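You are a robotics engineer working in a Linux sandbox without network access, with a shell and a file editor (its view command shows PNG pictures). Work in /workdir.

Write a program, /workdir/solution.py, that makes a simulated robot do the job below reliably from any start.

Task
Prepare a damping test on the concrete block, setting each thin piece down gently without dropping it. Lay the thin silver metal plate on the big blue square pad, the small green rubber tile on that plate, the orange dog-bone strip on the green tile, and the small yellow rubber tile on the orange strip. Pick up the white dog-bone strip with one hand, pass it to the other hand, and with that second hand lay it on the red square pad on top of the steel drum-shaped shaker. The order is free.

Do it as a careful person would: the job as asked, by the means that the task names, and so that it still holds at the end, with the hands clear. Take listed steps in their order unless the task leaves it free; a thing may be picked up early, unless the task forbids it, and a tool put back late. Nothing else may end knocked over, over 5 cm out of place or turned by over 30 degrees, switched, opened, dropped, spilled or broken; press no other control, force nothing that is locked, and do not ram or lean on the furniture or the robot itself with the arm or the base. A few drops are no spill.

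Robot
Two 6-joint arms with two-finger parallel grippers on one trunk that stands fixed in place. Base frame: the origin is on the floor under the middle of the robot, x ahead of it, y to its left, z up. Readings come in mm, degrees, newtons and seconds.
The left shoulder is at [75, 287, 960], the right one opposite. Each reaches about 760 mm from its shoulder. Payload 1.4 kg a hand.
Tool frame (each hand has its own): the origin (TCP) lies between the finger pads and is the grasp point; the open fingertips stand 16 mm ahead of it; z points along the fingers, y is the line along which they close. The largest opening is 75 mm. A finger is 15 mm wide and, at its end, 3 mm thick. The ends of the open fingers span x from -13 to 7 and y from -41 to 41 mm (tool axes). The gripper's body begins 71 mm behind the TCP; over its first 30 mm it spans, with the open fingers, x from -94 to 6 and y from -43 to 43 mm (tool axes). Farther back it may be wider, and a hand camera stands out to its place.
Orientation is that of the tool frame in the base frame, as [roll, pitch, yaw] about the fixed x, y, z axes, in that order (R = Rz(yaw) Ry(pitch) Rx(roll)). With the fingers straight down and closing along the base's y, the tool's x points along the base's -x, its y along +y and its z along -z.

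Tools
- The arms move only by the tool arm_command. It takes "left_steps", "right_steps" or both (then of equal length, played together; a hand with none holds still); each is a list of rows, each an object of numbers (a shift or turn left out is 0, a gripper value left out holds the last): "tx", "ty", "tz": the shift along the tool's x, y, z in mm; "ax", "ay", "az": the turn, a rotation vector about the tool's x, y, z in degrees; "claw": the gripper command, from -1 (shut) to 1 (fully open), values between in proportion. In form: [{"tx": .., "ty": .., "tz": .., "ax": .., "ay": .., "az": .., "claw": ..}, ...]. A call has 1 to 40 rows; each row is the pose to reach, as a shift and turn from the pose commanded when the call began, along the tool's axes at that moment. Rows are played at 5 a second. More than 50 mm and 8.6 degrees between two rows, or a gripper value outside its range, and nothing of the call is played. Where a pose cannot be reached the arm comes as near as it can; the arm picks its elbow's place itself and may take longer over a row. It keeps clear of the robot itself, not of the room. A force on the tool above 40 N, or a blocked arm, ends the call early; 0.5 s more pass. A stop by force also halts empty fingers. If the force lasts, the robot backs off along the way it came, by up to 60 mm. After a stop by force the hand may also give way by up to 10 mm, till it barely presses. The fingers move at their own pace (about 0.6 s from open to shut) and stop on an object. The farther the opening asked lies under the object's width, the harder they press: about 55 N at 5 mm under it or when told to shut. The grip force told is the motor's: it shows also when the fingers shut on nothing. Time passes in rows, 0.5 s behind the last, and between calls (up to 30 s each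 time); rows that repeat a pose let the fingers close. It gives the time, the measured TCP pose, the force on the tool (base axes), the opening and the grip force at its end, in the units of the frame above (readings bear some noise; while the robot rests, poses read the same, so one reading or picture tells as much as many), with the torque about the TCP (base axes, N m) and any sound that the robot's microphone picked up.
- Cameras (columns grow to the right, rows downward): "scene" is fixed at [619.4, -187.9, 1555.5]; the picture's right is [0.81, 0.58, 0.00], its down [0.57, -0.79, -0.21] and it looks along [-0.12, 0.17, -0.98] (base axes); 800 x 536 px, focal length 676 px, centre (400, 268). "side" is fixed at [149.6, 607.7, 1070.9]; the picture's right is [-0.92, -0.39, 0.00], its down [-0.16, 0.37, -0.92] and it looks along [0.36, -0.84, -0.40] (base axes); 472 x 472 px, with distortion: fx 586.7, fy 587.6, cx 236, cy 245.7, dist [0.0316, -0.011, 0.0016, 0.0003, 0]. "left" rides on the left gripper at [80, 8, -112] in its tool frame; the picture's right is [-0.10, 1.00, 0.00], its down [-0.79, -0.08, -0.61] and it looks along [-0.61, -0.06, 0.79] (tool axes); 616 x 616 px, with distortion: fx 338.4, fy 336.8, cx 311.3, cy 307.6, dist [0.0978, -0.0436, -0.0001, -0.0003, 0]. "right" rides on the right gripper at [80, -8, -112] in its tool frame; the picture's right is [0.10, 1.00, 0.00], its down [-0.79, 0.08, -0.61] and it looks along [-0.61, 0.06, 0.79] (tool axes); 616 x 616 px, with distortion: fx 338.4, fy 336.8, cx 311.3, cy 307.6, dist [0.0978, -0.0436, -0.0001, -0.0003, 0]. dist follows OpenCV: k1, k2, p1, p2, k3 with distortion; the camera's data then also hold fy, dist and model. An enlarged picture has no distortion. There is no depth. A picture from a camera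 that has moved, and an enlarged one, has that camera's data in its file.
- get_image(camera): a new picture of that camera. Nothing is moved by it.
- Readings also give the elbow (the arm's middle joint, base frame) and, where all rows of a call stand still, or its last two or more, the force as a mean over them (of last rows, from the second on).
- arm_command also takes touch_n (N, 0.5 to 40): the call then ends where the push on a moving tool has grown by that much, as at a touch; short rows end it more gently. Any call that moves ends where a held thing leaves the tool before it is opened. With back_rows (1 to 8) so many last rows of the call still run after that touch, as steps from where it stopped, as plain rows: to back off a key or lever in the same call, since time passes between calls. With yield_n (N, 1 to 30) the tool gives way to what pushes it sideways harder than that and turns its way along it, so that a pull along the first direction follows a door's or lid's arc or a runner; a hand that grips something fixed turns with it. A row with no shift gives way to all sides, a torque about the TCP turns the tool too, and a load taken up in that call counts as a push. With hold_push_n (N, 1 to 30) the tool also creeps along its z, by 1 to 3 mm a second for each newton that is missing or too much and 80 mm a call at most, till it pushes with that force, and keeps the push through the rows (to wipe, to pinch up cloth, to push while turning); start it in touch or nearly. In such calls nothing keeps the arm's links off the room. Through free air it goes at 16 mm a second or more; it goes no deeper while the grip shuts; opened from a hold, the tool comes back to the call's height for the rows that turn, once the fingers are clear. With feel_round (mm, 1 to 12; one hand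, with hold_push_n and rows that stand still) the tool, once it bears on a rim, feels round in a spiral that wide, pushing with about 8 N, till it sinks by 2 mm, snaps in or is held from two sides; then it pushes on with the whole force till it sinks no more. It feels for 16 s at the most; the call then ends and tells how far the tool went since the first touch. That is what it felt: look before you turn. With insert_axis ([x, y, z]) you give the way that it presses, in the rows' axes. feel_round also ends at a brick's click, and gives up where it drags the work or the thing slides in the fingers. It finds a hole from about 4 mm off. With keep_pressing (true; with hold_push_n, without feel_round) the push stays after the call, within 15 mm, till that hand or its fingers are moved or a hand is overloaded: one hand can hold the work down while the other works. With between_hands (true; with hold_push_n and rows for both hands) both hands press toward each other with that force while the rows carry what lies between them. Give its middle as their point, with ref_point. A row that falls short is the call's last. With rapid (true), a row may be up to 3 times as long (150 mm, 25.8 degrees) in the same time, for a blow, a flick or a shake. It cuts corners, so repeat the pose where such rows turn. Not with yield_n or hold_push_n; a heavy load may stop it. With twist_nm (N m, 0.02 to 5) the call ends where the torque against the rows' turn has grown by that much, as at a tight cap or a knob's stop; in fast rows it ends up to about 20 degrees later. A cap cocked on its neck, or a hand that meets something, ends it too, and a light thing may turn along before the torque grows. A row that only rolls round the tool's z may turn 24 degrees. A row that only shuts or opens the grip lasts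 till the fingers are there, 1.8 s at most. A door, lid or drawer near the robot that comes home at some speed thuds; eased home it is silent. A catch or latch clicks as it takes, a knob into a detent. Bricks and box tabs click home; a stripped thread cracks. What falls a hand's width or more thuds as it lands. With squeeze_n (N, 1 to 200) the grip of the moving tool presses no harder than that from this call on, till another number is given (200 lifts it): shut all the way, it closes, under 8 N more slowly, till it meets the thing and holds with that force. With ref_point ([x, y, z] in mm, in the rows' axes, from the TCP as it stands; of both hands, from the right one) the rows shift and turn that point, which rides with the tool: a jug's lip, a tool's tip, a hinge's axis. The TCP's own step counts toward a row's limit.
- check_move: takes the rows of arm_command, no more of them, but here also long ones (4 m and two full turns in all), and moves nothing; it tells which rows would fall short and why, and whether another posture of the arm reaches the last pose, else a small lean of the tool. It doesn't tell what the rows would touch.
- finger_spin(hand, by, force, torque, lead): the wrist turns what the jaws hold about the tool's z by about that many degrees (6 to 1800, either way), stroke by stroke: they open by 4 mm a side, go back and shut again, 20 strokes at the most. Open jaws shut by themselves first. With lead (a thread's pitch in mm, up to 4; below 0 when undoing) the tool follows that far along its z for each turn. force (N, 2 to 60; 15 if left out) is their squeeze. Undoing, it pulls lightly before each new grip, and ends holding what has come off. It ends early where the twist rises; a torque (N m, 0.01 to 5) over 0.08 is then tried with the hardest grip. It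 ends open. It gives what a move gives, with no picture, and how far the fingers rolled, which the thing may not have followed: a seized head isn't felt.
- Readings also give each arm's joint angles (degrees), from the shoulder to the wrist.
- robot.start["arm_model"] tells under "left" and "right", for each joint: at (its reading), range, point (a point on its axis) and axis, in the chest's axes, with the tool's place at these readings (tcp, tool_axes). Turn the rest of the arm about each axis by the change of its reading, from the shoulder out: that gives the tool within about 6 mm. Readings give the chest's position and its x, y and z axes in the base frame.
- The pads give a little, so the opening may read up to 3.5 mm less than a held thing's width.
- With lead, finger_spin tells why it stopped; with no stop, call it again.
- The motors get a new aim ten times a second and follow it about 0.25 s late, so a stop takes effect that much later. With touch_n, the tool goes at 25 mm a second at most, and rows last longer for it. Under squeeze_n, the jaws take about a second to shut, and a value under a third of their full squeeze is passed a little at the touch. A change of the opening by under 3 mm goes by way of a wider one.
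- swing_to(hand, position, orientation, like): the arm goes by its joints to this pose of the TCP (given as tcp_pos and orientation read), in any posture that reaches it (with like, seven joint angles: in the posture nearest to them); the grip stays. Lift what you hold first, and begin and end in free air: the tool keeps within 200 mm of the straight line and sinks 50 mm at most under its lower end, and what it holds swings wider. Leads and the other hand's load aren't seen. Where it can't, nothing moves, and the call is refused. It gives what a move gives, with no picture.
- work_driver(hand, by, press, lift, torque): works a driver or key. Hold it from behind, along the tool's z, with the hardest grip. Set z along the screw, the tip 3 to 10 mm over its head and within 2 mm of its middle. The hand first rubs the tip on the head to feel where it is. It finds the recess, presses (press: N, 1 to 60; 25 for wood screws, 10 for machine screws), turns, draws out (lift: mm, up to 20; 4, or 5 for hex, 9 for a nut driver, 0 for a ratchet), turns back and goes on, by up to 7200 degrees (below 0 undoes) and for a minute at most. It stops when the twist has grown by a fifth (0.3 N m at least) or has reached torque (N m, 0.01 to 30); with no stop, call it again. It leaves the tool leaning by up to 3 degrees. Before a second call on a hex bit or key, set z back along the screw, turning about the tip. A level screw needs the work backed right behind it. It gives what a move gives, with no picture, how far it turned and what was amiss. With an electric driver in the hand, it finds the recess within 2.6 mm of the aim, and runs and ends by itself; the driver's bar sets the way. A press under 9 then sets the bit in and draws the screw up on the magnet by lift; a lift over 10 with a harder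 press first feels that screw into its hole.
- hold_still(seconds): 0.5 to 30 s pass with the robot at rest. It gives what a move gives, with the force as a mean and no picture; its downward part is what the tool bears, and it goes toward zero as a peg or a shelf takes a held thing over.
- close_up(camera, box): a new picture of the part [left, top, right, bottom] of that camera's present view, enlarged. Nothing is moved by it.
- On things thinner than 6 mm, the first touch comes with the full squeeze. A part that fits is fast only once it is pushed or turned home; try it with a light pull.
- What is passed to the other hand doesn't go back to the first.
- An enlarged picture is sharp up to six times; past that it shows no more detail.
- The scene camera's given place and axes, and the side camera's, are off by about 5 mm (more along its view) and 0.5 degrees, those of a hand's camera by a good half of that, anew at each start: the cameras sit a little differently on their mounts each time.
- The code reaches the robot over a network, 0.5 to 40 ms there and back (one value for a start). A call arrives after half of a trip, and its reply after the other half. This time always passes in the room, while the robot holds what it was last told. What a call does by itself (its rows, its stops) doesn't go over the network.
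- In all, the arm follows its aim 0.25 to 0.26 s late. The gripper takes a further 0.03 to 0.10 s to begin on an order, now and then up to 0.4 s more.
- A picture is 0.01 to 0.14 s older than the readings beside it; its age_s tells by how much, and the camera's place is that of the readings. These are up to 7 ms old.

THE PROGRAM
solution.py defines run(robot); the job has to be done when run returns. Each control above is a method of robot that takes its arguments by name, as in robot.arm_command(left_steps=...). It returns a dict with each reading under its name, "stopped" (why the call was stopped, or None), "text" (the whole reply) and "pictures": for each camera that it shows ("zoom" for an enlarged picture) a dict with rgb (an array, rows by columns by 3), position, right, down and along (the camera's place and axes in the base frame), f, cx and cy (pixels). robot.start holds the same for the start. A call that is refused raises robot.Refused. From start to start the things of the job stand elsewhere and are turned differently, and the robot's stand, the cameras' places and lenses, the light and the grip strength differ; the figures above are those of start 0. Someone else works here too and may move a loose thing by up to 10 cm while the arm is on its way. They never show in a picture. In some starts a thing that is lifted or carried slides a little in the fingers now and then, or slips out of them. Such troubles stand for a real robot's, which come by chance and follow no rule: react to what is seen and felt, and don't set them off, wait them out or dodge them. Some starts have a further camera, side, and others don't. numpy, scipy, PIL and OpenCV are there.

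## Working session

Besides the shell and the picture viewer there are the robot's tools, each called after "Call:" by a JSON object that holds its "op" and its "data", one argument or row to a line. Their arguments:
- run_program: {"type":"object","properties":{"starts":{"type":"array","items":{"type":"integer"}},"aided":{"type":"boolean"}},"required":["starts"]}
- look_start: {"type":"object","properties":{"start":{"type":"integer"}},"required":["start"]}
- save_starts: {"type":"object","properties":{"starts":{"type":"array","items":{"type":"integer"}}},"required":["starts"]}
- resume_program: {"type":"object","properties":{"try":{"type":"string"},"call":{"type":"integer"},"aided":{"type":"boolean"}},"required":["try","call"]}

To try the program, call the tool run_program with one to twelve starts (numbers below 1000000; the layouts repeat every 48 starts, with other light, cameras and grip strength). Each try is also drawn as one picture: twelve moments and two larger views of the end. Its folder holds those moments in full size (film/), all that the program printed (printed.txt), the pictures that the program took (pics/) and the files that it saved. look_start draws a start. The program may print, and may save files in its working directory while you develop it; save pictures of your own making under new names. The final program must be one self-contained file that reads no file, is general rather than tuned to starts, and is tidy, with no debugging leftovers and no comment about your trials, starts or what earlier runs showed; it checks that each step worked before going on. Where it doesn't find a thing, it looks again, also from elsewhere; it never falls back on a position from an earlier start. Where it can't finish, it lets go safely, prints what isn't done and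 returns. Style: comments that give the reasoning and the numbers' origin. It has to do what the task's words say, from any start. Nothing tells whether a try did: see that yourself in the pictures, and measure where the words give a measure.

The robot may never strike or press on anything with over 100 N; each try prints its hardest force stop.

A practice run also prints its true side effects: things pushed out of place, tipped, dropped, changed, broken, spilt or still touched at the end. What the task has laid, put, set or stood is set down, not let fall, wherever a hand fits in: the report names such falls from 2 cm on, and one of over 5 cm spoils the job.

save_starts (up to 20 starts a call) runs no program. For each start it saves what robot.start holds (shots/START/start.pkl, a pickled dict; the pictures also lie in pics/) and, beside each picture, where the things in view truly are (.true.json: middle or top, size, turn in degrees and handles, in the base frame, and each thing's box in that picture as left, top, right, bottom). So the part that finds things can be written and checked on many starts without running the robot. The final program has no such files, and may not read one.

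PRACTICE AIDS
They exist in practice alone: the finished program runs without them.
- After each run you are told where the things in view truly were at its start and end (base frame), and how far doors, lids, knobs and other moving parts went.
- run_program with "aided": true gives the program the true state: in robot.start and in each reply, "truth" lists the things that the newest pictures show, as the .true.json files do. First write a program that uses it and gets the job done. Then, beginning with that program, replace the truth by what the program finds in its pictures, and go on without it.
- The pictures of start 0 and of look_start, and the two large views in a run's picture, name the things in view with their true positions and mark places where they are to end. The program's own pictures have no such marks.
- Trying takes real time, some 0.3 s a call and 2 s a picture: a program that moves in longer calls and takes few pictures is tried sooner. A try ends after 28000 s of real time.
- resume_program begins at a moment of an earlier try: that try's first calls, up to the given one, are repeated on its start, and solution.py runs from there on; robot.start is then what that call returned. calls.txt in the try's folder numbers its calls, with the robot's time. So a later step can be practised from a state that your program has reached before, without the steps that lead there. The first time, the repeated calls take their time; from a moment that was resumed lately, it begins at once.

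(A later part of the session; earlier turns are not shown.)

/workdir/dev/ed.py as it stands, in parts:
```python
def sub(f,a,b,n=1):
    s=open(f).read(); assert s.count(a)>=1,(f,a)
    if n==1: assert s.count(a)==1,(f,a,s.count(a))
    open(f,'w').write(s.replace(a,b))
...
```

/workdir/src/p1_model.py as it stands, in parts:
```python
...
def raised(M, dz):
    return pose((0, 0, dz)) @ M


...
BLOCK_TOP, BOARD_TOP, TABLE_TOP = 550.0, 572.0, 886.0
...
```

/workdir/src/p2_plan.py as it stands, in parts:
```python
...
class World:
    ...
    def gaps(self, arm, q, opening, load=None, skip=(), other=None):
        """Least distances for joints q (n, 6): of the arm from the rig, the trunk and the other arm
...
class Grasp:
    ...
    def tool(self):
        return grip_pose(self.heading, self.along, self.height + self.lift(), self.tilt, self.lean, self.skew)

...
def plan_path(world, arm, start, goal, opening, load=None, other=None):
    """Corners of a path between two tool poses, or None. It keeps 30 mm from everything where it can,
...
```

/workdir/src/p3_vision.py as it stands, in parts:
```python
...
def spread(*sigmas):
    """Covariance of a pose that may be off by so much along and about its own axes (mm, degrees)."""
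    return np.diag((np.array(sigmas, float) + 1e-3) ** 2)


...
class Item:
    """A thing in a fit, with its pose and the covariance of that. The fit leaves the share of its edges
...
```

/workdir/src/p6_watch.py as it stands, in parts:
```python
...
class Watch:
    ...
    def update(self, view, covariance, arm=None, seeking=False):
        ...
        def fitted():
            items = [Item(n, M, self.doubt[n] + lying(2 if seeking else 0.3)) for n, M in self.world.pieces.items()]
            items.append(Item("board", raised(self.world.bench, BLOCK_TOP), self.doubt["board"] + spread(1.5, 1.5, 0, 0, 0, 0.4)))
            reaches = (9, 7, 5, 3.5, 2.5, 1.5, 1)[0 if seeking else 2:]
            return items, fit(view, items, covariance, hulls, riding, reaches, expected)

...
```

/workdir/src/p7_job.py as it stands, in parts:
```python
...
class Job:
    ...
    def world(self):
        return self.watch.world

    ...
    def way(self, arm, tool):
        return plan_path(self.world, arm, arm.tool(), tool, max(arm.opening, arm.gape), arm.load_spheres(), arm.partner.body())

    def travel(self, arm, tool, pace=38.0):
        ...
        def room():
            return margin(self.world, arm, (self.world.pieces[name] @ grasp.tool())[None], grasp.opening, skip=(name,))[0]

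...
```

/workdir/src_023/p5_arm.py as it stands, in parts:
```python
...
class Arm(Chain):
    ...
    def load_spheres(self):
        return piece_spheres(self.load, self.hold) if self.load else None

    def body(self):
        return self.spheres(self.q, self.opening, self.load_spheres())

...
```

```bash
cd /workdir && cat src/p1_model.py src/p2_plan.py
```

```text
"""Prepares the damping test: stacks the plate, the green tile, the orange strip and the yellow tile on the
blue pad, and passes the white strip from hand to hand onto the red pad on the shaker.

The hands lie some degrees from where they are read, and the pieces are only millimetres thick, so everything
is steered by sight. The outlines of the pieces and the fingers are fitted to each picture; that tells where
the pieces are, how a held one sits in the fingers, and how far the arm is off. Grasps and paths are planned
on a model of the arms and the rig. The job is a loop that looks at what is still undone and takes the next
step, so a piece that has been moved, or has slipped out of the hand, is simply fetched again.
"""
import copy
import itertools

import cv2
import numpy as np
from scipy import fft
from scipy.linalg import block_diag
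from scipy.spatial import ConvexHull
from scipy.spatial.transform import Rotation

# ----------------------------------------------------------------------------
# Poses (4 x 4 matrices, mm; angles in degrees unless named otherwise)
# ----------------------------------------------------------------------------
inv = np.linalg.inv
norm = np.linalg.norm


def pose(p=(0, 0, 0), R=None):
    p = np.asarray(p, float)
    lead = p.shape[:-1] if R is None else np.broadcast_shapes(p.shape[:-1], np.shape(R)[:-2])
    M = np.zeros(lead + (4, 4))
    M[..., :3, :3] = np.eye(3) if R is None else R
    M[..., :3, 3] = p
    M[..., 3, 3] = 1
    return M


def turn(axis, angle):
    """Rotation about the x (0), y (1) or z (2) axis; the angle may be an array."""
    a = np.radians(angle)
    i, j = (axis + 1) % 3, (axis + 2) % 3
    M = np.zeros(np.shape(a) + (4, 4))
    M[..., axis, axis] = M[..., 3, 3] = 1
    M[..., i, i] = M[..., j, j] = np.cos(a)
    M[..., j, i] = np.sin(a)
    M[..., i, j] = -np.sin(a)
    return M


def flat(x, y, z, yaw):
    return pose((x, y, z)) @ turn(2, yaw)


def yaw_of(M):
    return np.degrees(np.arctan2(M[..., 1, 0], M[..., 0, 0]))


def wrap(a, period=360):
    return (a + period / 2) % period - period / 2


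def ramp(x, low, high):
    return np.clip((x - low) / (high - low), 0, 1)


def apply(M, points):
    return np.asarray(points, float) @ np.swapaxes(M[..., :3, :3], -1, -2) + \
        (M[..., None, :3, 3] if M.ndim > 2 else M[:3, 3])


def twist(v):
    """Pose from a shift (mm) and a rotation vector (degrees)."""
    v = np.asarray(v, float)
    return pose(v[..., :3], Rotation.from_rotvec(v[..., 3:], degrees=True).as_matrix())


def untwist(M):
    return np.concatenate([M[..., :3, 3], Rotation.from_matrix(M[..., :3, :3]).as_rotvec(degrees=True)], -1)


def raised(M, dz):
    return pose((0, 0, dz)) @ M


# ----------------------------------------------------------------------------
# The arms. Lengths are those of robot.start["arm_model"], turned to the zero
# posture. Joints here: azimuth, shoulder, elbow, wrist pitch, wrist yaw, roll.
# ----------------------------------------------------------------------------
YAW_AXIS = {"left": (60, 300, 960), "right": (60, -300, 960)}
UPPER, FORE, WRIST, HAND = 264.0, (245.0, 60.0), 74.0, (166.3, 44.0)
Q_MIN = np.array([-140, -88, 2, -88, -88, -118.0])
Q_MAX = np.array([140, 118, 175, 88, 88, 118.0])
STRAIGHT = np.degrees(np.arctan2(FORE[1], FORE[0]))  # the elbow's angle at full reach
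FLANGE_TO_TCP = pose((HAND[0], 0, -HAND[1])) @ turn(1, 90)


class Chain:
    """An arm's geometry. Its error is an offset of each joint from its reading, and a shift of the whole."""

    def __init__(self, side, error=None):
        self.side, self.error = side, np.zeros(9) if error is None else error

    def frames(self, q):
        """Shoulder, elbow, wrist pitch, wrist yaw and tool frames for joints q (..., 6)."""
        q = q + self.error[:6]
        shoulder = pose(YAW_AXIS[self.side] + self.error[6:]) @ turn(2, q[..., 0]) @ pose((20, 0, 0)) @ turn(1, q[..., 1])
        elbow = shoulder @ pose((0, 0, UPPER)) @ turn(1, q[..., 2] - 90)
        pitch = elbow @ pose((FORE[0], 0, FORE[1])) @ turn(1, q[..., 3])
        yaw = pitch @ pose((WRIST, 0, 0)) @ turn(2, q[..., 4])
        return shoulder, elbow, pitch, yaw, yaw @ turn(0, q[..., 5]) @ FLANGE_TO_TCP

    def forward(self, q):
        return self.frames(q)[-1]

    def inverse(self, tool):
        """Elbow-up joints for tool poses (..., 4, 4). Out of reach gives a straight elbow."""
        F = tool @ inv(FLANGE_TO_TCP)
        p = F[..., :3, 3] - YAW_AXIS[self.side] - self.error[6:]
        azimuth = np.degrees(np.arctan2(p[..., 1], p[..., 0]))
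        R = turn(2, -azimuth) @ F
        pitch = np.arctan2(-R[..., 2, 0], R[..., 0, 0])
        pitch = np.where(pitch < -np.pi / 2, pitch + 2 * np.pi, pitch)
        yaw = np.degrees(np.arcsin(np.clip(R[..., 1, 0], -1, 1)))
        roll = turn(2, -yaw) @ turn(1, -np.degrees(pitch)) @ R
        roll = np.degrees(np.arctan2(roll[..., 2, 1], roll[..., 1, 1]))
        r = np.hypot(p[..., 0], p[..., 1]) - 20 - WRIST * np.cos(pitch)
        z = p[..., 2] + WRIST * np.sin(pitch)
        fore = np.hypot(*FORE)
        bend = np.arccos(np.clip((r * r + z * z - UPPER ** 2 - fore ** 2) / (2 * UPPER * fore), -1, 1))
        shoulder = np.degrees(np.arctan2(r, z) - np.arctan2(fore * np.sin(bend), UPPER + fore * np.cos(bend)))
        elbow = np.degrees(bend) + STRAIGHT
        q = np.stack([azimuth, shoulder, elbow, np.degrees(pitch) - shoulder - elbow + 90, yaw, roll], -1)
        return q - self.error[:6]

    def room(self, q):
        """Degrees left to the nearest joint limit. Near full reach the arm is restless and hard to
        steer, so each millimetre short of that counts like a degree."""
        bend = np.maximum(q[..., 2] + min(self.error[2], 0) - STRAIGHT, 0)
        short = (UPPER + np.hypot(*FORE)) * (1 - np.cos(np.radians(bend / 2)))
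        return np.minimum(np.minimum(q - Q_MIN, Q_MAX - q).min(-1), short - 0.5)

    def spheres(self, q, opening, load=None):
        """Centres (..., n, 3) and radii: the fingers first, and the load (spheres in tool axes) last."""
        F = self.frames(q)
        parts = [(F[4], finger_spheres(opening)), (F[4], PALM), (F[2], LINKS[2]), (F[1], LINKS[1]), (F[0], LINKS[0])]
        if load is not None:
            parts.append((F[4], load))
        return np.concatenate([apply(M, s[:, :3]) for M, s in parts], -2), np.concatenate([s[:, 3] for _, s in parts])


def beads(a, b, radius, n):
    return np.c_[np.linspace(a, b, n), np.full(n, radius)]


# The robot as spheres (x, y, z, radius), measured in side views of the arm.
# A finger is a wedge: its outline in the tool's x and z, 3 mm thick at the tip
# and 24 mm at the root.
FINGER_OUTLINE = np.array([(7, 16), (-4, 16), (-15, 4), (-30, -13), (-52, -31), (-94, -52), (-94, -71), (7, -71)], float)
TIP = np.array([7.0, 0.0, 16.0])  # the fingers' lowest corner whenever the hand leans forward
FINGER_POINTS = np.array([(6, 15), (-3, 15), (5, 7), (-10, 7), (4, -2), (-18, -2), (3, -13), (-12, -13), (-27, -14),
                          (1, -27), (-20, -25), (-38, -26), (-1, -42), (-27, -42), (-50, -37), (-63, -44), (-75, -50),
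                          (-86, -58), (-3, -60), (-30, -60), (-60, -60)], float)
PALM = np.vstack([beads((x, -36, -82), (x, 36, -82), 11, 6) for x in (-84, -64, -44, -24, -4)] +
                 [beads((-44, 0, -110), (-44, 0, -170), 30, 4), beads((-15, 0, -121), (65, 0, -121), 9, 7),
                  [(86, 0, -120, 21), (-80, 0, -110, 18)]])
LINKS = (beads((0, 0, 0), (0, 0, UPPER), 42, 6),
         np.vstack([beads((30, 0, 45), (FORE[0], 0, FORE[1]), 38, 7)]),
         np.vstack([[(0, 0, 0, 44), (30, 0, 35, 36)], beads((WRIST, 0, 40), (WRIST, 0, 60), 35, 2)]))


def finger_spheres(opening):
    half = (3 + (16 - FINGER_POINTS[:, 1]) * 21 / 73) / 2
    return np.vstack([np.c_[FINGER_POINTS[:, 0], s * (opening / 2 + half), FINGER_POINTS[:, 1], half] for s in (-1, 1)])


N_FINGER = 2 * len(FINGER_POINTS)
N_HAND = N_FINGER + len(PALM) + len(LINKS[2])


class Solid:
    """An upright box (three half sizes) or cylinder (radius, half height)."""

    def __init__(self, place, half):
        self.place, self.half = place, np.array(half, float)
        self.top = place[2, 3] + half[-1]

    def moved(self, M):
        return Solid(M @ self.place, self.half)

    def distance(self, points):
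        p = np.abs((points - self.place[:3, 3]) @ self.place[:3, :3])
        if len(self.half) == 2:
            p = np.stack([np.hypot(p[..., 0], p[..., 1]), p[..., 2]], -1)
        d = p - self.half
        return np.sqrt((np.maximum(d, 0) ** 2).sum(-1)) + np.minimum(d.max(-1), 0)


def box(x, y, z, yaw=0.0):
    ranges = np.array([x, y, z], float)
    return Solid(turn(2, yaw) @ pose(ranges.mean(1)), (ranges[:, 1] - ranges[:, 0]) / 2)


def drum(radius, z):
    return Solid(pose((0, 0, np.mean(z))), (radius, (z[1] - z[0]) / 2))


# The beam that bears the arms, with the room below it that check_move refuses them; the pedestal; the mast.
TRUNK = [box((-65, 172), (-422, 422), (765, 893)), drum(75, (0, 830)), drum(60, (893, 1500))]

# ----------------------------------------------------------------------------
# The fixed rig in the bench frame: origin on the floor under the shaker's
# axis, x along its side plates away from the controls, y to the left. Sizes
# were measured in top views of the rig. Where the rig stands is found anew.
# ----------------------------------------------------------------------------
BLOCK_TOP, BOARD_TOP, TABLE_TOP = 550.0, 572.0, 886.0
BLOCK = box((-253, 283), (-546, 292), (0, BLOCK_TOP), -1.9)
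BOARD = box((-135, 135), (-172.5, 172.5), (BLOCK_TOP, BOARD_TOP))
TABLE = drum(36, (864, TABLE_TOP))
SHAKER = [box((-108, 108), (118, 131), (BOARD_TOP, 875)), box((-108, 108), (-131, -118), (BOARD_TOP, 875)),
          box((-108, 108), (-131, 131), (BOARD_TOP, 586)), box((-13, 13), (-143, 143), (741, 767)),
          drum(107, (600, 864)), TABLE]
BLOWER = box((170, 285), (10, 170), (BLOCK_TOP, 650), -1.9)
NEIGHBOURS = [BLOWER,
              box((-235, -5), (-535, -275), (BLOCK_TOP, 730), -1.9),   # sweep controller
              box((125, 185), (-440, -255), (BLOCK_TOP, 730), -1.9),   # sensor posts
              box((15, 290), (185, 1200), (945, 1010), -1.9),          # wing of the model aircraft
              box((-290, 300), (730, 1400), (0, 660), -1.9)]           # the second block and what stands on it


# ----------------------------------------------------------------------------
# The pieces. A piece's frame sits in the middle of its underside, x along it.
# ----------------------------------------------------------------------------
SIZE = {"plate": (60, 30, 2), "blue": (70, 70, 20), "red": (70, 70, 20), "green": (44, 44, 16),
        "yellow": (44, 44, 16), "orange": (120, 24, 6), "white": (120, 24, 6)}
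STRIPS = ("orange", "white")
TAB_FROM, NECK_TO, NECK_WIDTH = 36.0, 26.4, 8.0  # the dog-bone's outline, from its middle
GOAL = {"plate": "blue", "green": "plate", "orange": "green", "yellow": "orange", "white": "red"}
HOVER = 55.0  # height from which a piece is looked at and approached


def piece_solids(name, M):
    half = np.array(SIZE[name]) / 2
    if name not in STRIPS:
        return [Solid(M @ pose((0, 0, half[2])), half)]
    return [Solid(M @ pose((0, 0, 3)), (60, NECK_WIDTH / 2, 3))] + \
        [Solid(M @ pose((s * 45, 0, 3)), (15, 12, 3)) for s in (-1, 1)]


def piece_spheres(name, M):
    """The piece as small spheres, for a load in the hand."""
    x, y, z = np.array(SIZE[name]) / 2
    r = min(z, 5)
    points = [(a, b, z) for a in np.linspace(r - x, x - r, int(x / 8) + 2) for b in (r - y, y - r)]
    return np.c_[apply(M, points), np.full(len(points), r)]


class Trouble(Exception):
    """A step did not work out; the job looks again and goes on from what it sees."""


class Places(dict):
    def __missing__(self, name):
        raise Trouble(f"the place of the {name} piece is not known")


class World:
    """What is known to stand where, in the base frame."""

    def __init__(self, bench, pieces):
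        self.bench, self.pieces = bench, Places(pieces)
        self.block, self.board = BLOCK.moved(bench), BOARD.moved(bench)
        self.rig = [s.moved(bench) for s in SHAKER + NEIGHBOURS]

    def changed(self, **pieces):
        return World(self.bench, {n: M for n, M in {**self.pieces, **pieces}.items() if M is not None})

    def top(self, name):
        return self.pieces[name] @ pose((0, 0, SIZE[name][2]))

    def upon(self, name):
        """The pieces that lie on this one."""
        solid = piece_solids(name, self.pieces[name])[0]
        return [n for n, M in self.pieces.items() if abs(M[2, 3] - solid.top) < 1 and solid.distance(M[:3, 3]) < 12]

    def ground(self, point):
        """Where a thing let go at a point would land, leaving other pieces aside."""
        tops = [s.top for s in [self.board] + self.rig[:len(SHAKER)] if s.top < point[2] + 5
                and s.distance(np.r_[point[:2], s.top - 1]) < 0]
        return np.r_[point[:2], max(tops, default=BLOCK_TOP)]

    def gaps(self, arm, q, opening, load=None, skip=(), other=None):
        """Least distances for joints q (n, 6): of the arm from the rig, the trunk and the other arm
        (spheres); of fingers and load from low things; of the rest of the hand from low things
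        and the block; of fingers and load from the block."""
        C, r = arm.spheres(q, opening, load)
        C = C.astype(np.float32)
        fine = np.arange(len(r)) < N_FINGER
        if load is not None:
            fine[-len(load):] = True

        def nearest(solids):
            d = np.full(C.shape[:2], 99.0)
            for s in solids:
                # Nothing of an arm lies more than 130 mm from one of these few spheres.
                rows = s.distance(C[:, N_FINGER + 14::9]).min(1) < 230
                if rows.any():
                    d[rows] = np.minimum(d[rows], s.distance(C[rows]) - r)
            return d

        rig = nearest(self.rig).min(1)
        rig = np.minimum(rig, nearest(TRUNK)[:, :N_HAND + len(LINKS[1])].min(1))
        if other is not None:
            rig = np.minimum(rig, sphere_gap((C, r), other))
        low = nearest([self.board] + [s for n, M in self.pieces.items() if n not in skip for s in piece_solids(n, M)])
        block = nearest([self.block])
        return rig, low[:, fine].min(1), np.minimum(low, block)[:, ~fine].min(1), block[:, fine].min(1)


def sphere_gap(a, b):
    (A, ra), (B, rb) = a, b
    A, B = A.astype(np.float32), B.astype(np.float32)
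    d2 = (A * A).sum(-1)[..., :, None] + (B * B).sum(-1)[..., None, :] - 2 * A @ np.swapaxes(B, -1, -2)
    return (np.sqrt(np.maximum(d2, 0)) - (ra[:, None] + rb).astype(np.float32)).min((-1, -2))


# ----------------------------------------------------------------------------
# Grasps. A margin of 1 is ample: 15 mm from the rig, 5 mm between a finger and
# a low thing, 10 mm under the camera and 12 degrees to every joint limit. The
# camera puts the fingertips within about 2 mm and the hand within 1 degree.
< truncated lines 329-413 >
... > best.get(grasps[i].key(), (-9,))[0]], int)
        if best and score[order[start]] < max(s for s, _ in best.values()) - 0.35:
            break
        for w in np.unique(opening[chunk]):
            ids = chunk[opening[chunk] == w]
            for i, m in zip(ids, margin(world, arm, tools[ids], w, skip=(name,))):
                if m > 0.15 and m - cost[i] > best.get(grasps[i].key(), (-9,))[0]:
                    best[grasps[i].key()] = (m - cost[i], grasps[i])
    return sorted(best.values(), key=lambda e: -e[0])


def ranked_lays(world, name, arm, hold, width, spot):
    """Ways to lay a held piece on a spot, as (score, pose of the piece), best first."""
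    yaws = np.arange(0, 360, 10.0)
    # A strip may lie a little short of the red pad's middle where the arm reaches no farther.
    shorts = (0, 8, 16, 22) if name == "white" and spot[2, 3] > TABLE_TOP else (0,)
    lays = []
    for short in shorts:
        places = pose(spot[:3, 3]) @ turn(2, yaws) @ pose((short * np.sign(inv(hold)[0, 3]), 0, 0))
        tools = places @ inv(hold)
        under = [n for n, M in world.pieces.items() if norm(M[:2, 3] - spot[:2, 3]) < 25 and M[2, 3] < spot[2, 3]]
        m = margin(world, arm, tools, width + 10, piece_spheres(name, hold), skip=[name] + under)
        m -= short / 80 + np.abs(arm.inverse(tools)[:, 5]) / 1500
        if name == "white" and "red" in under:  # a finger close beside the pad would push it as it opens
            tips = apply(tools, finger_spheres(width + 10)[::len(FINGER_POINTS), :3])
            m -= 0.15 * ramp(piece_solids("red", world.pieces["red"])[0].distance(tips).min(1), 8, 3)
        if name == "yellow":  # a camera that looks along the strip tells best whether the tile is over its neck
            m *= 1 - 0.25 * np.abs(tools[:, :3, 1] @ spot[:3, 0])
        lays += [(s, M) for s, M in zip(m, places) if s > 0]
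        if lays and max(s for s, _ in lays) > 0.8:
            break
    return sorted(lays, key=lambda e: -e[0])


def plan_move(world, arms, name, shunned=()):
    """Best (score, arm, grasp) to take a piece to its goal with one hand, or None."""
    best = None
    picks = [(s, arm, g) for arm in arms for s, g in ranked_picks(world, name, arm, shunned)]
    for score, arm, g in sorted(picks, key=lambda e: -e[0]):
        if best and score <= best[0]:
            break
        lays = ranked_lays(world, name, arm, g.hold(), g.width, world.top(GOAL[name]))
        if lays:
            score -= 1 - lays[0][0]
            if not best or score > best[0]:
                best = (score, arm, g)
    return best


def free_lay(world, arm, name, hold, width, shunned):
    """Pose in which a held piece can be put down on a free part of the block, or None."""
    x, y = (a.ravel() for a in np.meshgrid(np.arange(-210, 150, 20.0), np.arange(-260, 261, 20.0)))
    points = apply(world.bench, np.c_[x, y, np.full(len(x), BLOCK_TOP)])
    things = world.rig + [world.board] + shunned + [s for n, M in world.pieces.items() for s in piece_solids(n, M)]
    free = np.min([s.distance(points) for s in things], 0)
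    free = np.minimum(free, 15 - Solid(world.block.place, world.block.half + (0, 0, 99)).distance(points))
    far = norm(points[:, :2] - YAW_AXIS[arm.side][:2], axis=1)
    best = 0, None
    for i in np.argsort(far - 4 * np.minimum(free, 75))[:25]:
        for score, M in ranked_lays(world, name, arm, hold, width, pose(points[i])):
            spheres = piece_spheres(name, M)[:, :3]
            if score > best[0] and min(s.distance(spheres).min() for s in things) > 15:
                best = score, M
        if best[0] > 0.7:
            break
    return best[1]


# ----------------------------------------------------------------------------
# The handover
# ----------------------------------------------------------------------------
BACK_OFF = 45.0  # a hand comes to the strip, and leaves it, along its fingers from this far


def second_grasps(world, arm):
    """Ways of holding the white strip by a tab with which this hand can lay it on the red pad."""
    found = []
    for along in (-48, -54):
        for tilt in np.arange(20, 96, 5.0):
            g = Grasp("white", 0, along, tilt)
            lays = ranked_lays(world, "white", arm, g.hold(), g.width, world.top("red"))
            if lays:
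                # Beyond a tilt of 40 degrees the hand's camera sees the strip nearly edge-on.
                found.append((lays[0][0] - g.cost - np.clip(tilt - 35, 0, 15) / 75, along, tilt))
    return found


def plan_handover(world, giver, taker, hold, width, seconds):
    """Best (score, pose of the strip, the taker's grasp) for a strip that the giver holds, or None."""
    rest = np.array([0, 30, 90, 0, 0, 0.0])
    hand = N_FINGER + len(PALM)

    def hand_spheres(tool, opening):
        C, r = giver.spheres(rest, opening)
        return apply(tool @ inv(giver.forward(rest)), C[:hand]), r[:hand]

    pairs = []
    for score, along, tilt in seconds:
        for heading in (0, 180):
            g = Grasp("white", heading, along, tilt)
            gap = min(sphere_gap(hand_spheres(inv(hold), width + 16), hand_spheres(g.tool() @ pose((0, 0, -d)), 44))
                      for d in (0, BACK_OFF / 2))
            pairs.append((score - max(0, 1 - gap / 18), g))
    # The strip is passed over the block and low, so that it comes to no harm should it slip.
    X, Y, Z, W = [a.ravel() for a in np.meshgrid(np.arange(250, 600, 30.0), np.arange(-270, 271, 30.0),
                                                 (625.0, 665.0, 720.0, 800.0), np.arange(0, 360, 15.0))]
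    places = pose(np.c_[X, Y, Z]) @ turn(2, W)
    inside = -Solid(world.block.place, world.block.half + (0, 0, 2000)).distance(places[:, :3, 3])
    cost = (Z - 625) / 700 + 0.3 * np.clip(1 - inside / 50, 0, 1.5) + np.clip(-inside, 0, 400) / 2000
    room = np.minimum(giver.room(giver.inverse(places @ inv(hold))) / 15, 1)
    best = None
    for pair_score, g in sorted(pairs, key=lambda e: -e[0])[:6]:
        if best and pair_score <= best[0] or pair_score < -0.3:
            break
        bound = np.minimum(room, taker.room(taker.inverse(places @ g.tool())) / 15)
        order = [i for i in np.argsort(cost - bound)[:900] if bound[i] > 0.3]
        for start in range(0, len(order), 100):
            ids = np.array(order[start:start + 100])
            if best and pair_score + bound[ids[0]] - 1 - cost[ids[0]] <= best[0]:
                break
            m, bodies = bound[ids], []
            for arm, tool, w in ((giver, inv(hold), width + 16), (taker, g.tool(), 44)):
                for d in (BACK_OFF, 0):
                    q = arm.inverse(places[ids] @ tool @ pose((0, 0, -d)))
                    m = np.minimum.reduce([m, arm.room(q) / 15] + [x / 22 for x in world.gaps(arm, q, w, skip=("white",))])
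                bodies.append(arm.spheres(q, w))
            for a, b in (bodies, bodies[::-1]):
                m = np.minimum(m, sphere_gap((a[0][:, hand:], a[1][hand:]), b) / 25)
            i = np.argmax(m - cost[ids])
            if m[i] > 0.3 and (not best or pair_score + m[i] - 1 - cost[ids[i]] > best[0]):
                best = (pair_score + m[i] - 1 - cost[ids[i]], places[ids[i]], g)
    return best


def plan_white(world, arms, shunned=()):
    """Best (score, giver, grasp) for the white strip, or None."""
    best = None
    for giver, taker in (arms, arms[::-1]):
        picks = [(s - 0.3 * (g.along > -TAB_FROM), g) for s, g in ranked_picks(world, "white", giver, shunned)]
        seconds = second_grasps(world, taker) if picks else []
        for score, g in sorted(picks, key=lambda e: -e[0])[:8] if seconds else []:
            if best and score + max(seconds)[0] - 1 <= best[0] + 0.05:
                break
            handover = plan_handover(world, giver, taker, g.hold(), g.width, seconds)
            if handover and (not best or score + handover[0] - 1 > best[0]):
                best = (score + handover[0] - 1, giver, g)
    return best


# ----------------------------------------------------------------------------
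# Paths: straight legs in (x, y, z, heading, lean, tilt), so a load stays level
# ----------------------------------------------------------------------------
def to_coordinates(arm, tool):
    heading, lean, pitch = Rotation.from_matrix(tool[:3, :3]).as_euler("ZXY", degrees=True)
    azimuth = arm.inverse(tool)[0]
    return np.r_[tool[:3, 3], azimuth + wrap(heading - azimuth), lean, wrap(180 - pitch)]


def from_coordinates(c):
    return pose(c[..., :3]) @ turn(2, c[..., 3]) @ turn(0, c[..., 4]) @ turn(1, 180 - c[..., 5])


def path_length(c):
    step = np.diff(c, axis=-2)
    return np.maximum(norm(step[..., :3], axis=-1), 4 * norm(step[..., 3:], axis=-1))


def plan_path(world, arm, start, goal, opening, load=None, other=None):
    """Corners of a path between two tool poses, or None. It keeps 30 mm from everything where it can,
    and otherwise hardly less than its two ends do."""
    a, b = to_coordinates(arm, start), to_coordinates(arm, goal)

    def gaps_along(corners, spacing):
        """A degree to a joint's limit counts as 4 mm."""
        t = np.linspace(0, 1, 5 + int(np.median(path_length(corners).max(1)) / spacing))[:, None]
        c = np.concatenate([corners[:, i, None] * (1 - t) + corners[:, i + 1, None] * t for i in range(3)], 1)
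        q = arm.inverse(from_coordinates(c.reshape(-1, 6)))
        gap = np.stack(world.gaps(arm, q, opening, load, (), other) + (arm.room(q) * 4,))
        return gap.reshape(5, len(corners), -1), c

    straight, home = np.linspace(a, b, 4), to_coordinates(arm, resting_pose(world, arm))
    ends = gaps_along(straight[None], 999)[0][:, :, [0, -1], None]
    rng = np.random.default_rng(0)
    # The corners are varied at random, ever less; from the straight way, and then from one that goes round by home.
    for best in (straight, np.array([a, (a + 2 * home) / 3, (b + 2 * home) / 3, b])):
        for scatter in (0, 1, 1, 1, .6, .6, .3, .3, .15, 1.5, 1, .5, .3, .15):
            corners = np.repeat(best[None], 1 if scatter == 0 else 30, 0)
            shared = rng.normal(size=(len(corners) - 1, 1, 6))
            corners[1:, 1:3] += scatter * (shared + 0.7 * rng.normal(size=(len(corners) - 1, 2, 6))) * (50, 50, 45, 12, 2, 7)
            gap, c = gaps_along(corners, 35)
            way = np.c_[np.zeros(len(c)), np.cumsum(path_length(c), 1)]
            wanted = np.minimum(30, np.minimum(ends[:, :, 0] + 0.15 * way, ends[:, :, 1] + 0.15 * (way[:, -1:] - way)) - 2)
            short = np.maximum(wanted - gap, 0).max(0)
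            # A load is kept over the block, where it comes to no harm should it slip.
            astray = (load is not None) * world.block.distance(c[..., :3] * (1, 1, 0) + (0, 0, 100)).clip(0).mean(1)
            i = np.argmin(way[:, -1] + 25 * short.max(1) + 60 * short.mean(1) + 6 * astray)
            best = corners[i]
            if short[i].max() < (4 if scatter != .15 else 12):
                break
        if (gaps_along(best[None], 10)[0].min((1, 2)) > np.minimum(10, ends.min((1, 2, 3)) - 4)).all():
            return best
    return None


def way_up(world, arm, tool, opening, load):
    """Corners of a path that lifts a piece by 30 mm: straight up, or first a little aside, away from what
    stands close by or overhangs it."""
    shifts = np.vstack([np.zeros(3)] + [d * turn(2, np.arange(0, 360, 45))[:, :3, 0] for d in (10, 20)])
    paths = np.tile(to_coordinates(arm, tool), (len(shifts), 6, 1))
    paths[:, 1:, :3] += shifts[:, None]
    paths[:, :, 2] += (0, 5, 11, 17, 23, 30)
    q = arm.inverse(from_coordinates(paths[:, 1:].reshape(-1, 6)))
    gap = np.min(world.gaps(arm, q, opening, load)[:3] + (arm.room(q) * 4,), 0).reshape(len(shifts), -1).min(1)
    return paths[np.argmax(np.minimum(gap, 5) - norm(shifts, axis=1) / 6), [0, 1, -1]]


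# ----------------------------------------------------------------------------
# Places to look from, and to wait at
# ----------------------------------------------------------------------------
EYE = np.array([80.0, 0.0, -112.0])  # the hand camera, in tool axes; it looks 37.6 degrees towards -x


def off_centre(tool, point):
    """Degrees between a point and the middle of the free part of the hand's picture, above the fingertips."""
    ray = apply(inv(tool), [point])[:, 0] - EYE
    return np.degrees(np.arccos(ray @ turn(1, -19)[:3, 2] / norm(ray, axis=-1)))


def clearance(world, arm, tools, opening, load=None, other=None):
    """Least gap at each tool pose; 4 mm stand for a degree to a joint's limit."""
    q = arm.inverse(tools)
    gap = arm.room(q) * 4
    live = gap > 0
    if live.any():
        gap[live] = np.minimum.reduce((gap[live],) + world.gaps(arm, q[live], opening, load, (), other))
    return gap


def standoff(world, arm, tool, point, opening, load=None, wanted=35.0):
    """A pose above `tool` that shows a point and is safe while the arm's error is not yet measured there."""
    back, aside, up, tilt = (a.ravel() for a in np.meshgrid((0, 30, 60, 100), (-60, -30, 0, 30, 60), (40, 55, 80, 120), (0, 15)))
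    c = to_coordinates(arm, tool)
    shift = np.c_[-back, aside, up] @ turn(2, c[3])[:3, :3].T
    tools = from_coordinates(c + np.c_[shift, 0 * up, 0 * up, -tilt])
    cost = np.maximum(wanted - clearance(world, arm, tools, opening, load), 0) \
        + norm(shift, axis=1) / 12 + tilt / 4 + np.maximum(off_centre(tools, point) - 10, 0)
    cost += 12 * (norm(tools[:, :3, 3] - arm.tool()[:3, 3], axis=1) < 25)  # a second look is taken from elsewhere
    return tools[np.argmin(cost)]


def vantage(world, arms, point):
    """(arm, tool pose) from which a hand camera has a clear view of the block round a point, or None."""
    heading, down, far = (a.ravel() for a in np.meshgrid(np.arange(0, 360, 15.0), (45, 57, 70), (260, 330, 400)))
    sight = (turn(2, heading) @ turn(1, down))[:, :3, 0]
    tools = pose(point - far[:, None] * sight) @ turn(2, heading) @ turn(1, 109 + down) @ pose(-EYE)
    line = point + (0, 0, 10) - np.linspace(0.1, 1, 12)[:, None, None] * far[:, None] * sight
    free = np.min([s.distance(line).min(0) for s in world.rig + TRUNK], 0)
    options = []
    for arm in arms:
        gap = clearance(world, arm, tools, 75, other=arm.partner.body() if arm.partner.load else None)
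        score = np.where((gap > 25) & (free > 3), np.minimum(gap, 45) + np.minimum(free, 40) / 2 + down / 5 - far / 25, -99)
        options.append((score.max(), arm, tools[score.argmax()]))
    score, arm, tool = max(options, key=lambda e: e[0])
    return (arm, tool) if score > -99 else None


def resting_pose(world, arm):
    """High, near its own shoulder and turned away from the other arm."""
    outward = np.arange(-20, 51, 10.0)
    q = np.array([(a * (1 if arm.side == "left" else -1), 5, 95, 70, 0, 0) for a in outward])
    tools = arm.forward(q)
    return tools[np.argmax(np.minimum(world.gaps(arm, q, 75)[0], 70) - np.abs(outward - 20) / 2)]
```

```bash
cd /workdir/dev && python3 - <<'E'
from ed import *
sub(P,'''                    m = np.minimum.reduce([m, arm.room(q) / 15] + [x / 22 for x in world.gaps(arm, q, w, skip=("white",))])
''','''                    gaps = world.gaps(arm, q, w, skip=("white",))
                    m = np.minimum.reduce([m, arm.room(q) / 15] + [gap / 22 for gap in gaps])
''')
sub(P,'''            corners[1:, 1:3] += scatter * (shared + 0.7 * rng.normal(size=(len(corners) - 1, 2, 6))) * (50, 50, 45, 12, 2, 7)
''','''            own = 0.7 * rng.normal(size=(len(corners) - 1, 2, 6))
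            corners[1:, 1:3] += scatter * (shared + own) * (50, 50, 45, 12, 2, 7)
''')
sub(P,'''            wanted = np.minimum(30, np.minimum(ends[:, :, 0] + 0.15 * way, ends[:, :, 1] + 0.15 * (way[:, -1:] - way)) - 2)
            short = np.maximum(wanted - gap, 0).max(0)
''','''            from_ends = np.minimum(ends[:, :, 0] + 0.15 * way, ends[:, :, 1] + 0.15 * (way[:, -1:] - way))
            short = np.maximum(np.minimum(30, from_ends - 2) - gap, 0).max(0)
''')
sub(P,'''    back, aside, up, tilt = (a.ravel() for a in np.meshgrid((0, 30, 60, 100), (-60, -30, 0, 30, 60), (40, 55, 80, 120), (0, 15)))
''','''    grid = np.meshgrid((0, 30, 60, 100), (-60, -30, 0, 30, 60), (40, 55, 80, 120), (0, 15))
    back, aside, up, tilt = (a.ravel() for a in grid)
''')
sub(P,'''        score = np.where((gap > 25) & (free > 3), np.minimum(gap, 45) + np.minimum(free, 40) / 2 + down / 5 - far / 25, -99)
''','''        score = np.minimum(gap, 45) + np.minimum(free, 40) / 2 + down / 5 - far / 25
        score[(gap <= 25) | (free <= 3)] = -99
''')
sub(W,'''            items.append(Item("board", raised(self.world.bench, BLOCK_TOP), self.doubt["board"] + spread(1.5, 1.5, 0, 0, 0, 0.4)))
''','''            doubt = self.doubt["board"] + spread(1.5, 1.5, 0, 0, 0, 0.4)
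            items.append(Item("board", raised(self.world.bench, BLOCK_TOP), doubt))
''')
sub(J,'''        return plan_path(self.world, arm, arm.tool(), tool, max(arm.opening, arm.gape), arm.load_spheres(), arm.partner.body())
''','''        opening = max(arm.opening, arm.gape)
        return plan_path(self.world, arm, arm.tool(), tool, opening, arm.load_spheres(), arm.partner.body())
''')
E
cd .. && sed -n 1,85p src/p2_plan.py && cat src/p6_watch.py
```

```text
# ----------------------------------------------------------------------------
# The pieces. A piece's frame sits in the middle of its underside, x along it.
# ----------------------------------------------------------------------------
SIZE = {"plate": (60, 30, 2), "blue": (70, 70, 20), "red": (70, 70, 20), "green": (44, 44, 16),
        "yellow": (44, 44, 16), "orange": (120, 24, 6), "white": (120, 24, 6)}
STRIPS = ("orange", "white")
TAB_FROM, NECK_TO, NECK_WIDTH = 36.0, 26.4, 8.0  # the dog-bone's outline, from its middle
GOAL = {"plate": "blue", "green": "plate", "orange": "green", "yellow": "orange", "white": "red"}
HOVER = 55.0  # height from which a piece is looked at and approached


def piece_solids(name, M):
    half = np.array(SIZE[name]) / 2
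    if name not in STRIPS:
        return [Solid(M @ pose((0, 0, half[2])), half)]
    return [Solid(M @ pose((0, 0, 3)), (60, NECK_WIDTH / 2, 3))] + \
        [Solid(M @ pose((s * 45, 0, 3)), (15, 12, 3)) for s in (-1, 1)]


def piece_spheres(name, M):
    """The piece as small spheres, for a load in the hand."""
    x, y, z = np.array(SIZE[name]) / 2
    r = min(z, 5)
    points = [(a, b, z) for a in np.linspace(r - x, x - r, int(x / 8) + 2) for b in (r - y, y - r)]
    return np.c_[apply(M, points), np.full(len(points), r)]


class Trouble(Exception):
    """A step did not work out; the job looks again and goes on from what it sees."""


class Places(dict):
    def __missing__(self, name):
        raise Trouble(f"the place of the {name} piece is not known")


class World:
    """What is known to stand where, in the base frame."""

    def __init__(self, bench, pieces):
        self.bench, self.pieces = bench, Places(pieces)
        self.block, self.board = BLOCK.moved(bench), BOARD.moved(bench)
        self.rig = [s.moved(bench) for s in SHAKER + NEIGHBOURS]

    def changed(self, **pieces):
        return World(self.bench, {n: M for n, M in {**self.pieces, **pieces}.items() if M is not None})

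    def top(self, name):
        return self.pieces[name] @ pose((0, 0, SIZE[name][2]))

    def upon(self, name):
        """The pieces that lie on this one."""
        solid = piece_solids(name, self.pieces[name])[0]
        return [n for n, M in self.pieces.items() if abs(M[2, 3] - solid.top) < 1 and solid.distance(M[:3, 3]) < 12]

    def ground(self, point):
        """Where a thing let go at a point would land, leaving other pieces aside."""
        tops = [s.top for s in [self.board] + self.rig[:len(SHAKER)] if s.top < point[2] + 5
                and s.distance(np.r_[point[:2], s.top - 1]) < 0]
        return np.r_[point[:2], max(tops, default=BLOCK_TOP)]

    def gaps(self, arm, q, opening, load=None, skip=(), other=None):
        """Least distances for joints q (n, 6): of the arm from the rig, the trunk and the other arm
        (spheres); of fingers and load from low things; of the rest of the hand from low things
        and the block; of fingers and load from the block."""
        C, r = arm.spheres(q, opening, load)
        C = C.astype(np.float32)
        fine = np.arange(len(r)) < N_FINGER
        if load is not None:
            fine[-len(load):] = True

        def nearest(solids):
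            d = np.full(C.shape[:2], 99.0)
            for s in solids:
                # Nothing of an arm lies more than 130 mm from one of these few spheres.
                rows = s.distance(C[:, N_FINGER + 14::9]).min(1) < 230
                if rows.any():
                    d[rows] = np.minimum(d[rows], s.distance(C[rows]) - r)
            return d

        rig = nearest(self.rig).min(1)
        rig = np.minimum(rig, nearest(TRUNK)[:, :N_HAND + len(LINKS[1])].min(1))
        if other is not None:


# ----------------------------------------------------------------------------
# Keeping track of the pieces
# ----------------------------------------------------------------------------
PIECES = ("red", "blue", "green", "yellow", "orange", "white", "plate")  # the easiest to find come first
FIXED_CAMERA = spread(8, 8, 8, 0.7, 0.7, 0.7)  # told as 5 mm and 0.5 degrees


def lying(sigma):
    """Covariance of a piece that lies flat at a known height."""
    return spread(sigma, sigma, 0, 0, 0, sigma)


class Watch:
    """The pieces' places, kept up from pictures. Every picture also measures the arm that took it."""

    def __init__(self, robot, arms):
        self.robot, self.arms = robot, arms
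        self.gains = {camera: colour_gains(picture) for camera, picture in robot.start["pictures"].items()}
        self.world = None
        self.doubt = {}      # covariance of each piece's pose
        self.last_seen = {}  # where a piece was when it went missing
        self.confirmed, self.refuted = set(), set()  # the pieces that the newest picture did and did not bear out

    def put(self, name, M, doubt):
        self.world, self.doubt[name] = self.world.changed(**{name: M}), doubt
        self.refuted.discard(name)

    def forget(self, name, near=None):
        if near is not None or name in self.world.pieces:
            self.last_seen[name] = self.world.pieces[name][:3, 3] if near is None else near
        self.world = self.world.changed(**{name: None})

    def carried(self, name):
        return any(arm.load == name for arm in self.arms)

    def missing(self):
        return [n for n in PIECES if n not in self.world.pieces and not self.carried(n)]

    def picture(self, camera):
        return View(self.robot.get_image(camera=camera)["pictures"][camera], self.gains[camera])

    def others(self, name, grow=0.5):
        return [h for n, M in self.world.pieces.items() if n != name for h in piece_hulls(n, M, grow)]

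    def find(self, view, name, hulls):
        """Searches for a piece on all that could bear it: within 150 mm of where it was, as it may have been
        moved by 100, or else out to the block's corners."""
        world = self.world.changed(**{name: None})
        surfaces = [world.block, world.board] + [piece_solids(n, M)[0] for n, M in world.pieces.items()]
        grounds = [TABLE.moved(world.bench)] if name == "red" else surfaces if name in self.last_seen else surfaces[:2]
        middle, reach = self.last_seen.get(name, world.bench[:3, 3]), 150 if name in self.last_seen else 400
        finds = []
        for ground in grounds:
            centre, span = (middle, reach) if ground is world.block else (ground.place[:3, 3], norm(ground.half[:2]))
            if norm(centre[:2] - middle[:2]) > reach + span:
                continue
            higher = [s for s in surfaces + world.rig if s.top > ground.top + 1]

            def allowed(points):
                free = np.min([s.distance(points + (0, 0, 1)) for s in higher], 0) > 0
                return free & (ground.distance(points) < 12) & view.overlooks(points)

            # Wood could pass for the orange strip, and its grain for the edges of the others.
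            board = [solid_hull(world.board, 2)] * (ground is world.block or name == "orange")
            finds.append(recognise(view, name, (*centre[:2], ground.top), span, hulls + self.others(name) + board,
                                   allowed=allowed, solids=higher))
        return max(filter(None, finds), key=lambda item: item.quality, default=None)

    def sight(self, view, name, hulls):
        """The share of a piece's edges that a picture should show, if it is near enough to tell."""
        item = Item(name, self.world.pieces[name], None)
        item.edges(view, hulls + self.others(name, 0.8))
        return item.seen * (view.pixel_size(item.pose[:3, 3]) < 2.6)

    def steady(self, view, covariance, hulls):
        """Puts the camera roughly right by the pieces that are found near their places."""
        found = {}
        for name, M in self.world.pieces.items():
            if self.sight(view, name, hulls) > 0.35:
                reach = 30 + norm(M[:3, 3] - view.camera[:3, 3]) / 12  # what 5 degrees make at that distance
                masks = hulls + [solid_hull(self.world.board, 2)] * (name == "orange")
                item = recognise(view, name, M[:3, 3], reach, masks, yaw_of(M) + np.arange(-12, 13, 6))
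                if not item and M[2, 3] > BOARD_TOP and name in ("red", "white"):  # these are seen from the side
                    item = search_air(view, name, M, covariance, hulls)
                if item:
                    found[name] = item.pose[:3, 3]
        align(view, covariance, {n: self.world.pieces[n][:3, 3] for n in found}, found)

    def check_load(self, view, arm, hulls):
        """Fits the held piece. Where that turns out poor it may have slid or swung, and is searched for. But an
        edge in the background can pass for one of its own, so a find must hold good in a picture from elsewhere."""
        tool = arm.tool()
        hulls = hulls + hand_hulls(tool, arm.opening) + self.others(arm.load, -1)

        def fitted(M, doubt, play, reaches):
            item = Item(arm.load, M, doubt + play_in_fingers(arm.hold, play))
            fit(copy.copy(view), [item], EXACT, hulls, reaches=reaches)
            item.quality = item.count * (item.support - 0.35)  # a pose must not win by hiding its edges
            return item

        best = fitted(tool @ arm.hold, arm.hold_doubt, 0.4, (3.5, 2.5, 1.5, 1))
        wanted = max(1.3 * best.quality, 0) + 4
        if arm.rival and norm(tool[:3, 3] - arm.rival[2]) > 15:
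            item, arm.rival = fitted(tool @ arm.rival[0], arm.rival[1], 0.2, (1, 1)), None
            if item.support > 0.65 and item.quality > wanted:
                best, wanted = item, 1.3 * item.quality + 4
        if best.support < 0.7 and not arm.rival:
            for M in search_hand(view, arm.load, tool, arm.hold, hulls):
                item = fitted(M, arm.hold_doubt, 1.5, (1.5, 1.5, 1, 1))
                if item.support > 0.7 and item.quality > wanted:
                    arm.rival, wanted = (inv(tool) @ item.pose, item.covariance, tool[:3, 3]), item.quality
        if best.confirmed():
            arm.hold, arm.hold_doubt = inv(tool) @ best.pose, best.covariance

    def update(self, view, covariance, arm=None, seeking=False):
        """Fits all that is known to a picture from an arm's camera or a fixed one. Seeking, it allows for
        a camera that is well off and for pieces that have been moved."""
        expected, riding = view.camera, []
        hulls = [solid_hull(s, 1) for s in self.world.rig + TRUNK]
        hulls += [h for other in self.arms if other is not arm for h in other.hulls()]
        if arm:
            riding += hand_hulls(inv(expected) @ arm.tool(), arm.opening)
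        if arm and arm.load:
            self.check_load(view, arm, hulls)
            riding += piece_hulls(arm.load, inv(expected) @ arm.tool() @ arm.hold, 1)

        def hiding():
            return hulls + [h @ inv(view.camera) for h in riding]

        def fitted():
            items = [Item(n, M, self.doubt[n] + lying(2 if seeking else 0.3)) for n, M in self.world.pieces.items()]
            doubt = self.doubt["board"] + spread(1.5, 1.5, 0, 0, 0, 0.4)
            items.append(Item("board", raised(self.world.bench, BLOCK_TOP), doubt))
            reaches = (9, 7, 5, 3.5, 2.5, 1.5, 1)[0 if seeking else 2:]
            return items, fit(view, items, covariance, hulls, riding, reaches, expected)

        if seeking:
            self.steady(view, covariance, hiding())
        items, left = fitted()
        if seeking:
            changed = False
            for item in items[:-1]:
                if item.support < 0.65 and not self.world.upon(item.name) and not self.carried(item.name) \
                        and self.sight(view, item.name, hiding()) > 0.35:
                    changed |= self.refind(view, item, hiding())
            for name in self.missing():
                found = self.find(view, name, hiding())
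                if found:
                    self.put(name, found.pose, lying(6))
                    changed = True
            if changed:
                items, left = fitted()
        self.confirmed = {item.name for item in items if item.confirmed()}
        self.refuted = {item.name for item in items[:-1] if item.seen > 0.3 and item.support < 0.25
                        and self.sight(view, item.name, hiding()) > 0.3}
        if arm and self.confirmed:
            arm.learn(view.camera, left)
        for item in filter(Item.confirmed, items):
            if item.name == "board":
                self.world = World(raised(item.pose, -BLOCK_TOP), self.world.pieces)
                self.doubt["board"] = item.covariance
            else:
                self.put(item.name, item.pose, item.covariance)
        return items

    def refind(self, view, item, hulls):
        """Searches for a piece that does not fit its place, and tells whether that changed anything."""
        place = self.last_seen[item.name] = self.world.pieces[item.name][:3, 3]
        if not view.overlooks(place):
            return False
        found = self.find(view, item.name, hulls)
        if found and found.seen > 0.5 and found.support > item.support + 0.15:
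            self.put(item.name, found.pose, lying(6))
        elif item.support < 0.25 and item.seen > 0.6 and view.pixel_size(place) < 1.2:
            self.forget(item.name)  # a place counts as empty only from near by
        else:
            return False
        return True

    def look(self, arm, seeking=False, view=None):
        view = view or self.picture(arm.side)
        arm.place_camera(view)
        self.update(view, arm.camera_covariance(), arm, seeking)
        return view

    def survey(self, view, arm=None):
        """Finds the rig in a picture from above, and the pieces round it. All paths are planned by the rig's
        heading, so the board's edges must bear that out."""
        found = find_bench(view, [h for other in self.arms if other is not arm for h in other.hulls()] +
                           (hand_hulls(arm.tool(), arm.opening) if arm else []))
        if not found:
            return False
        self.world, self.doubt["board"] = World(found[0], {}), lying(6 if arm else 3)
        self.put("red", found[1], self.doubt["board"])
        self.update(view, arm.camera_covariance() if arm else spread(1, 1, 7, 0.3, 0.3, 0.1), arm, seeking=True)
        return "board" in self.confirmed
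```

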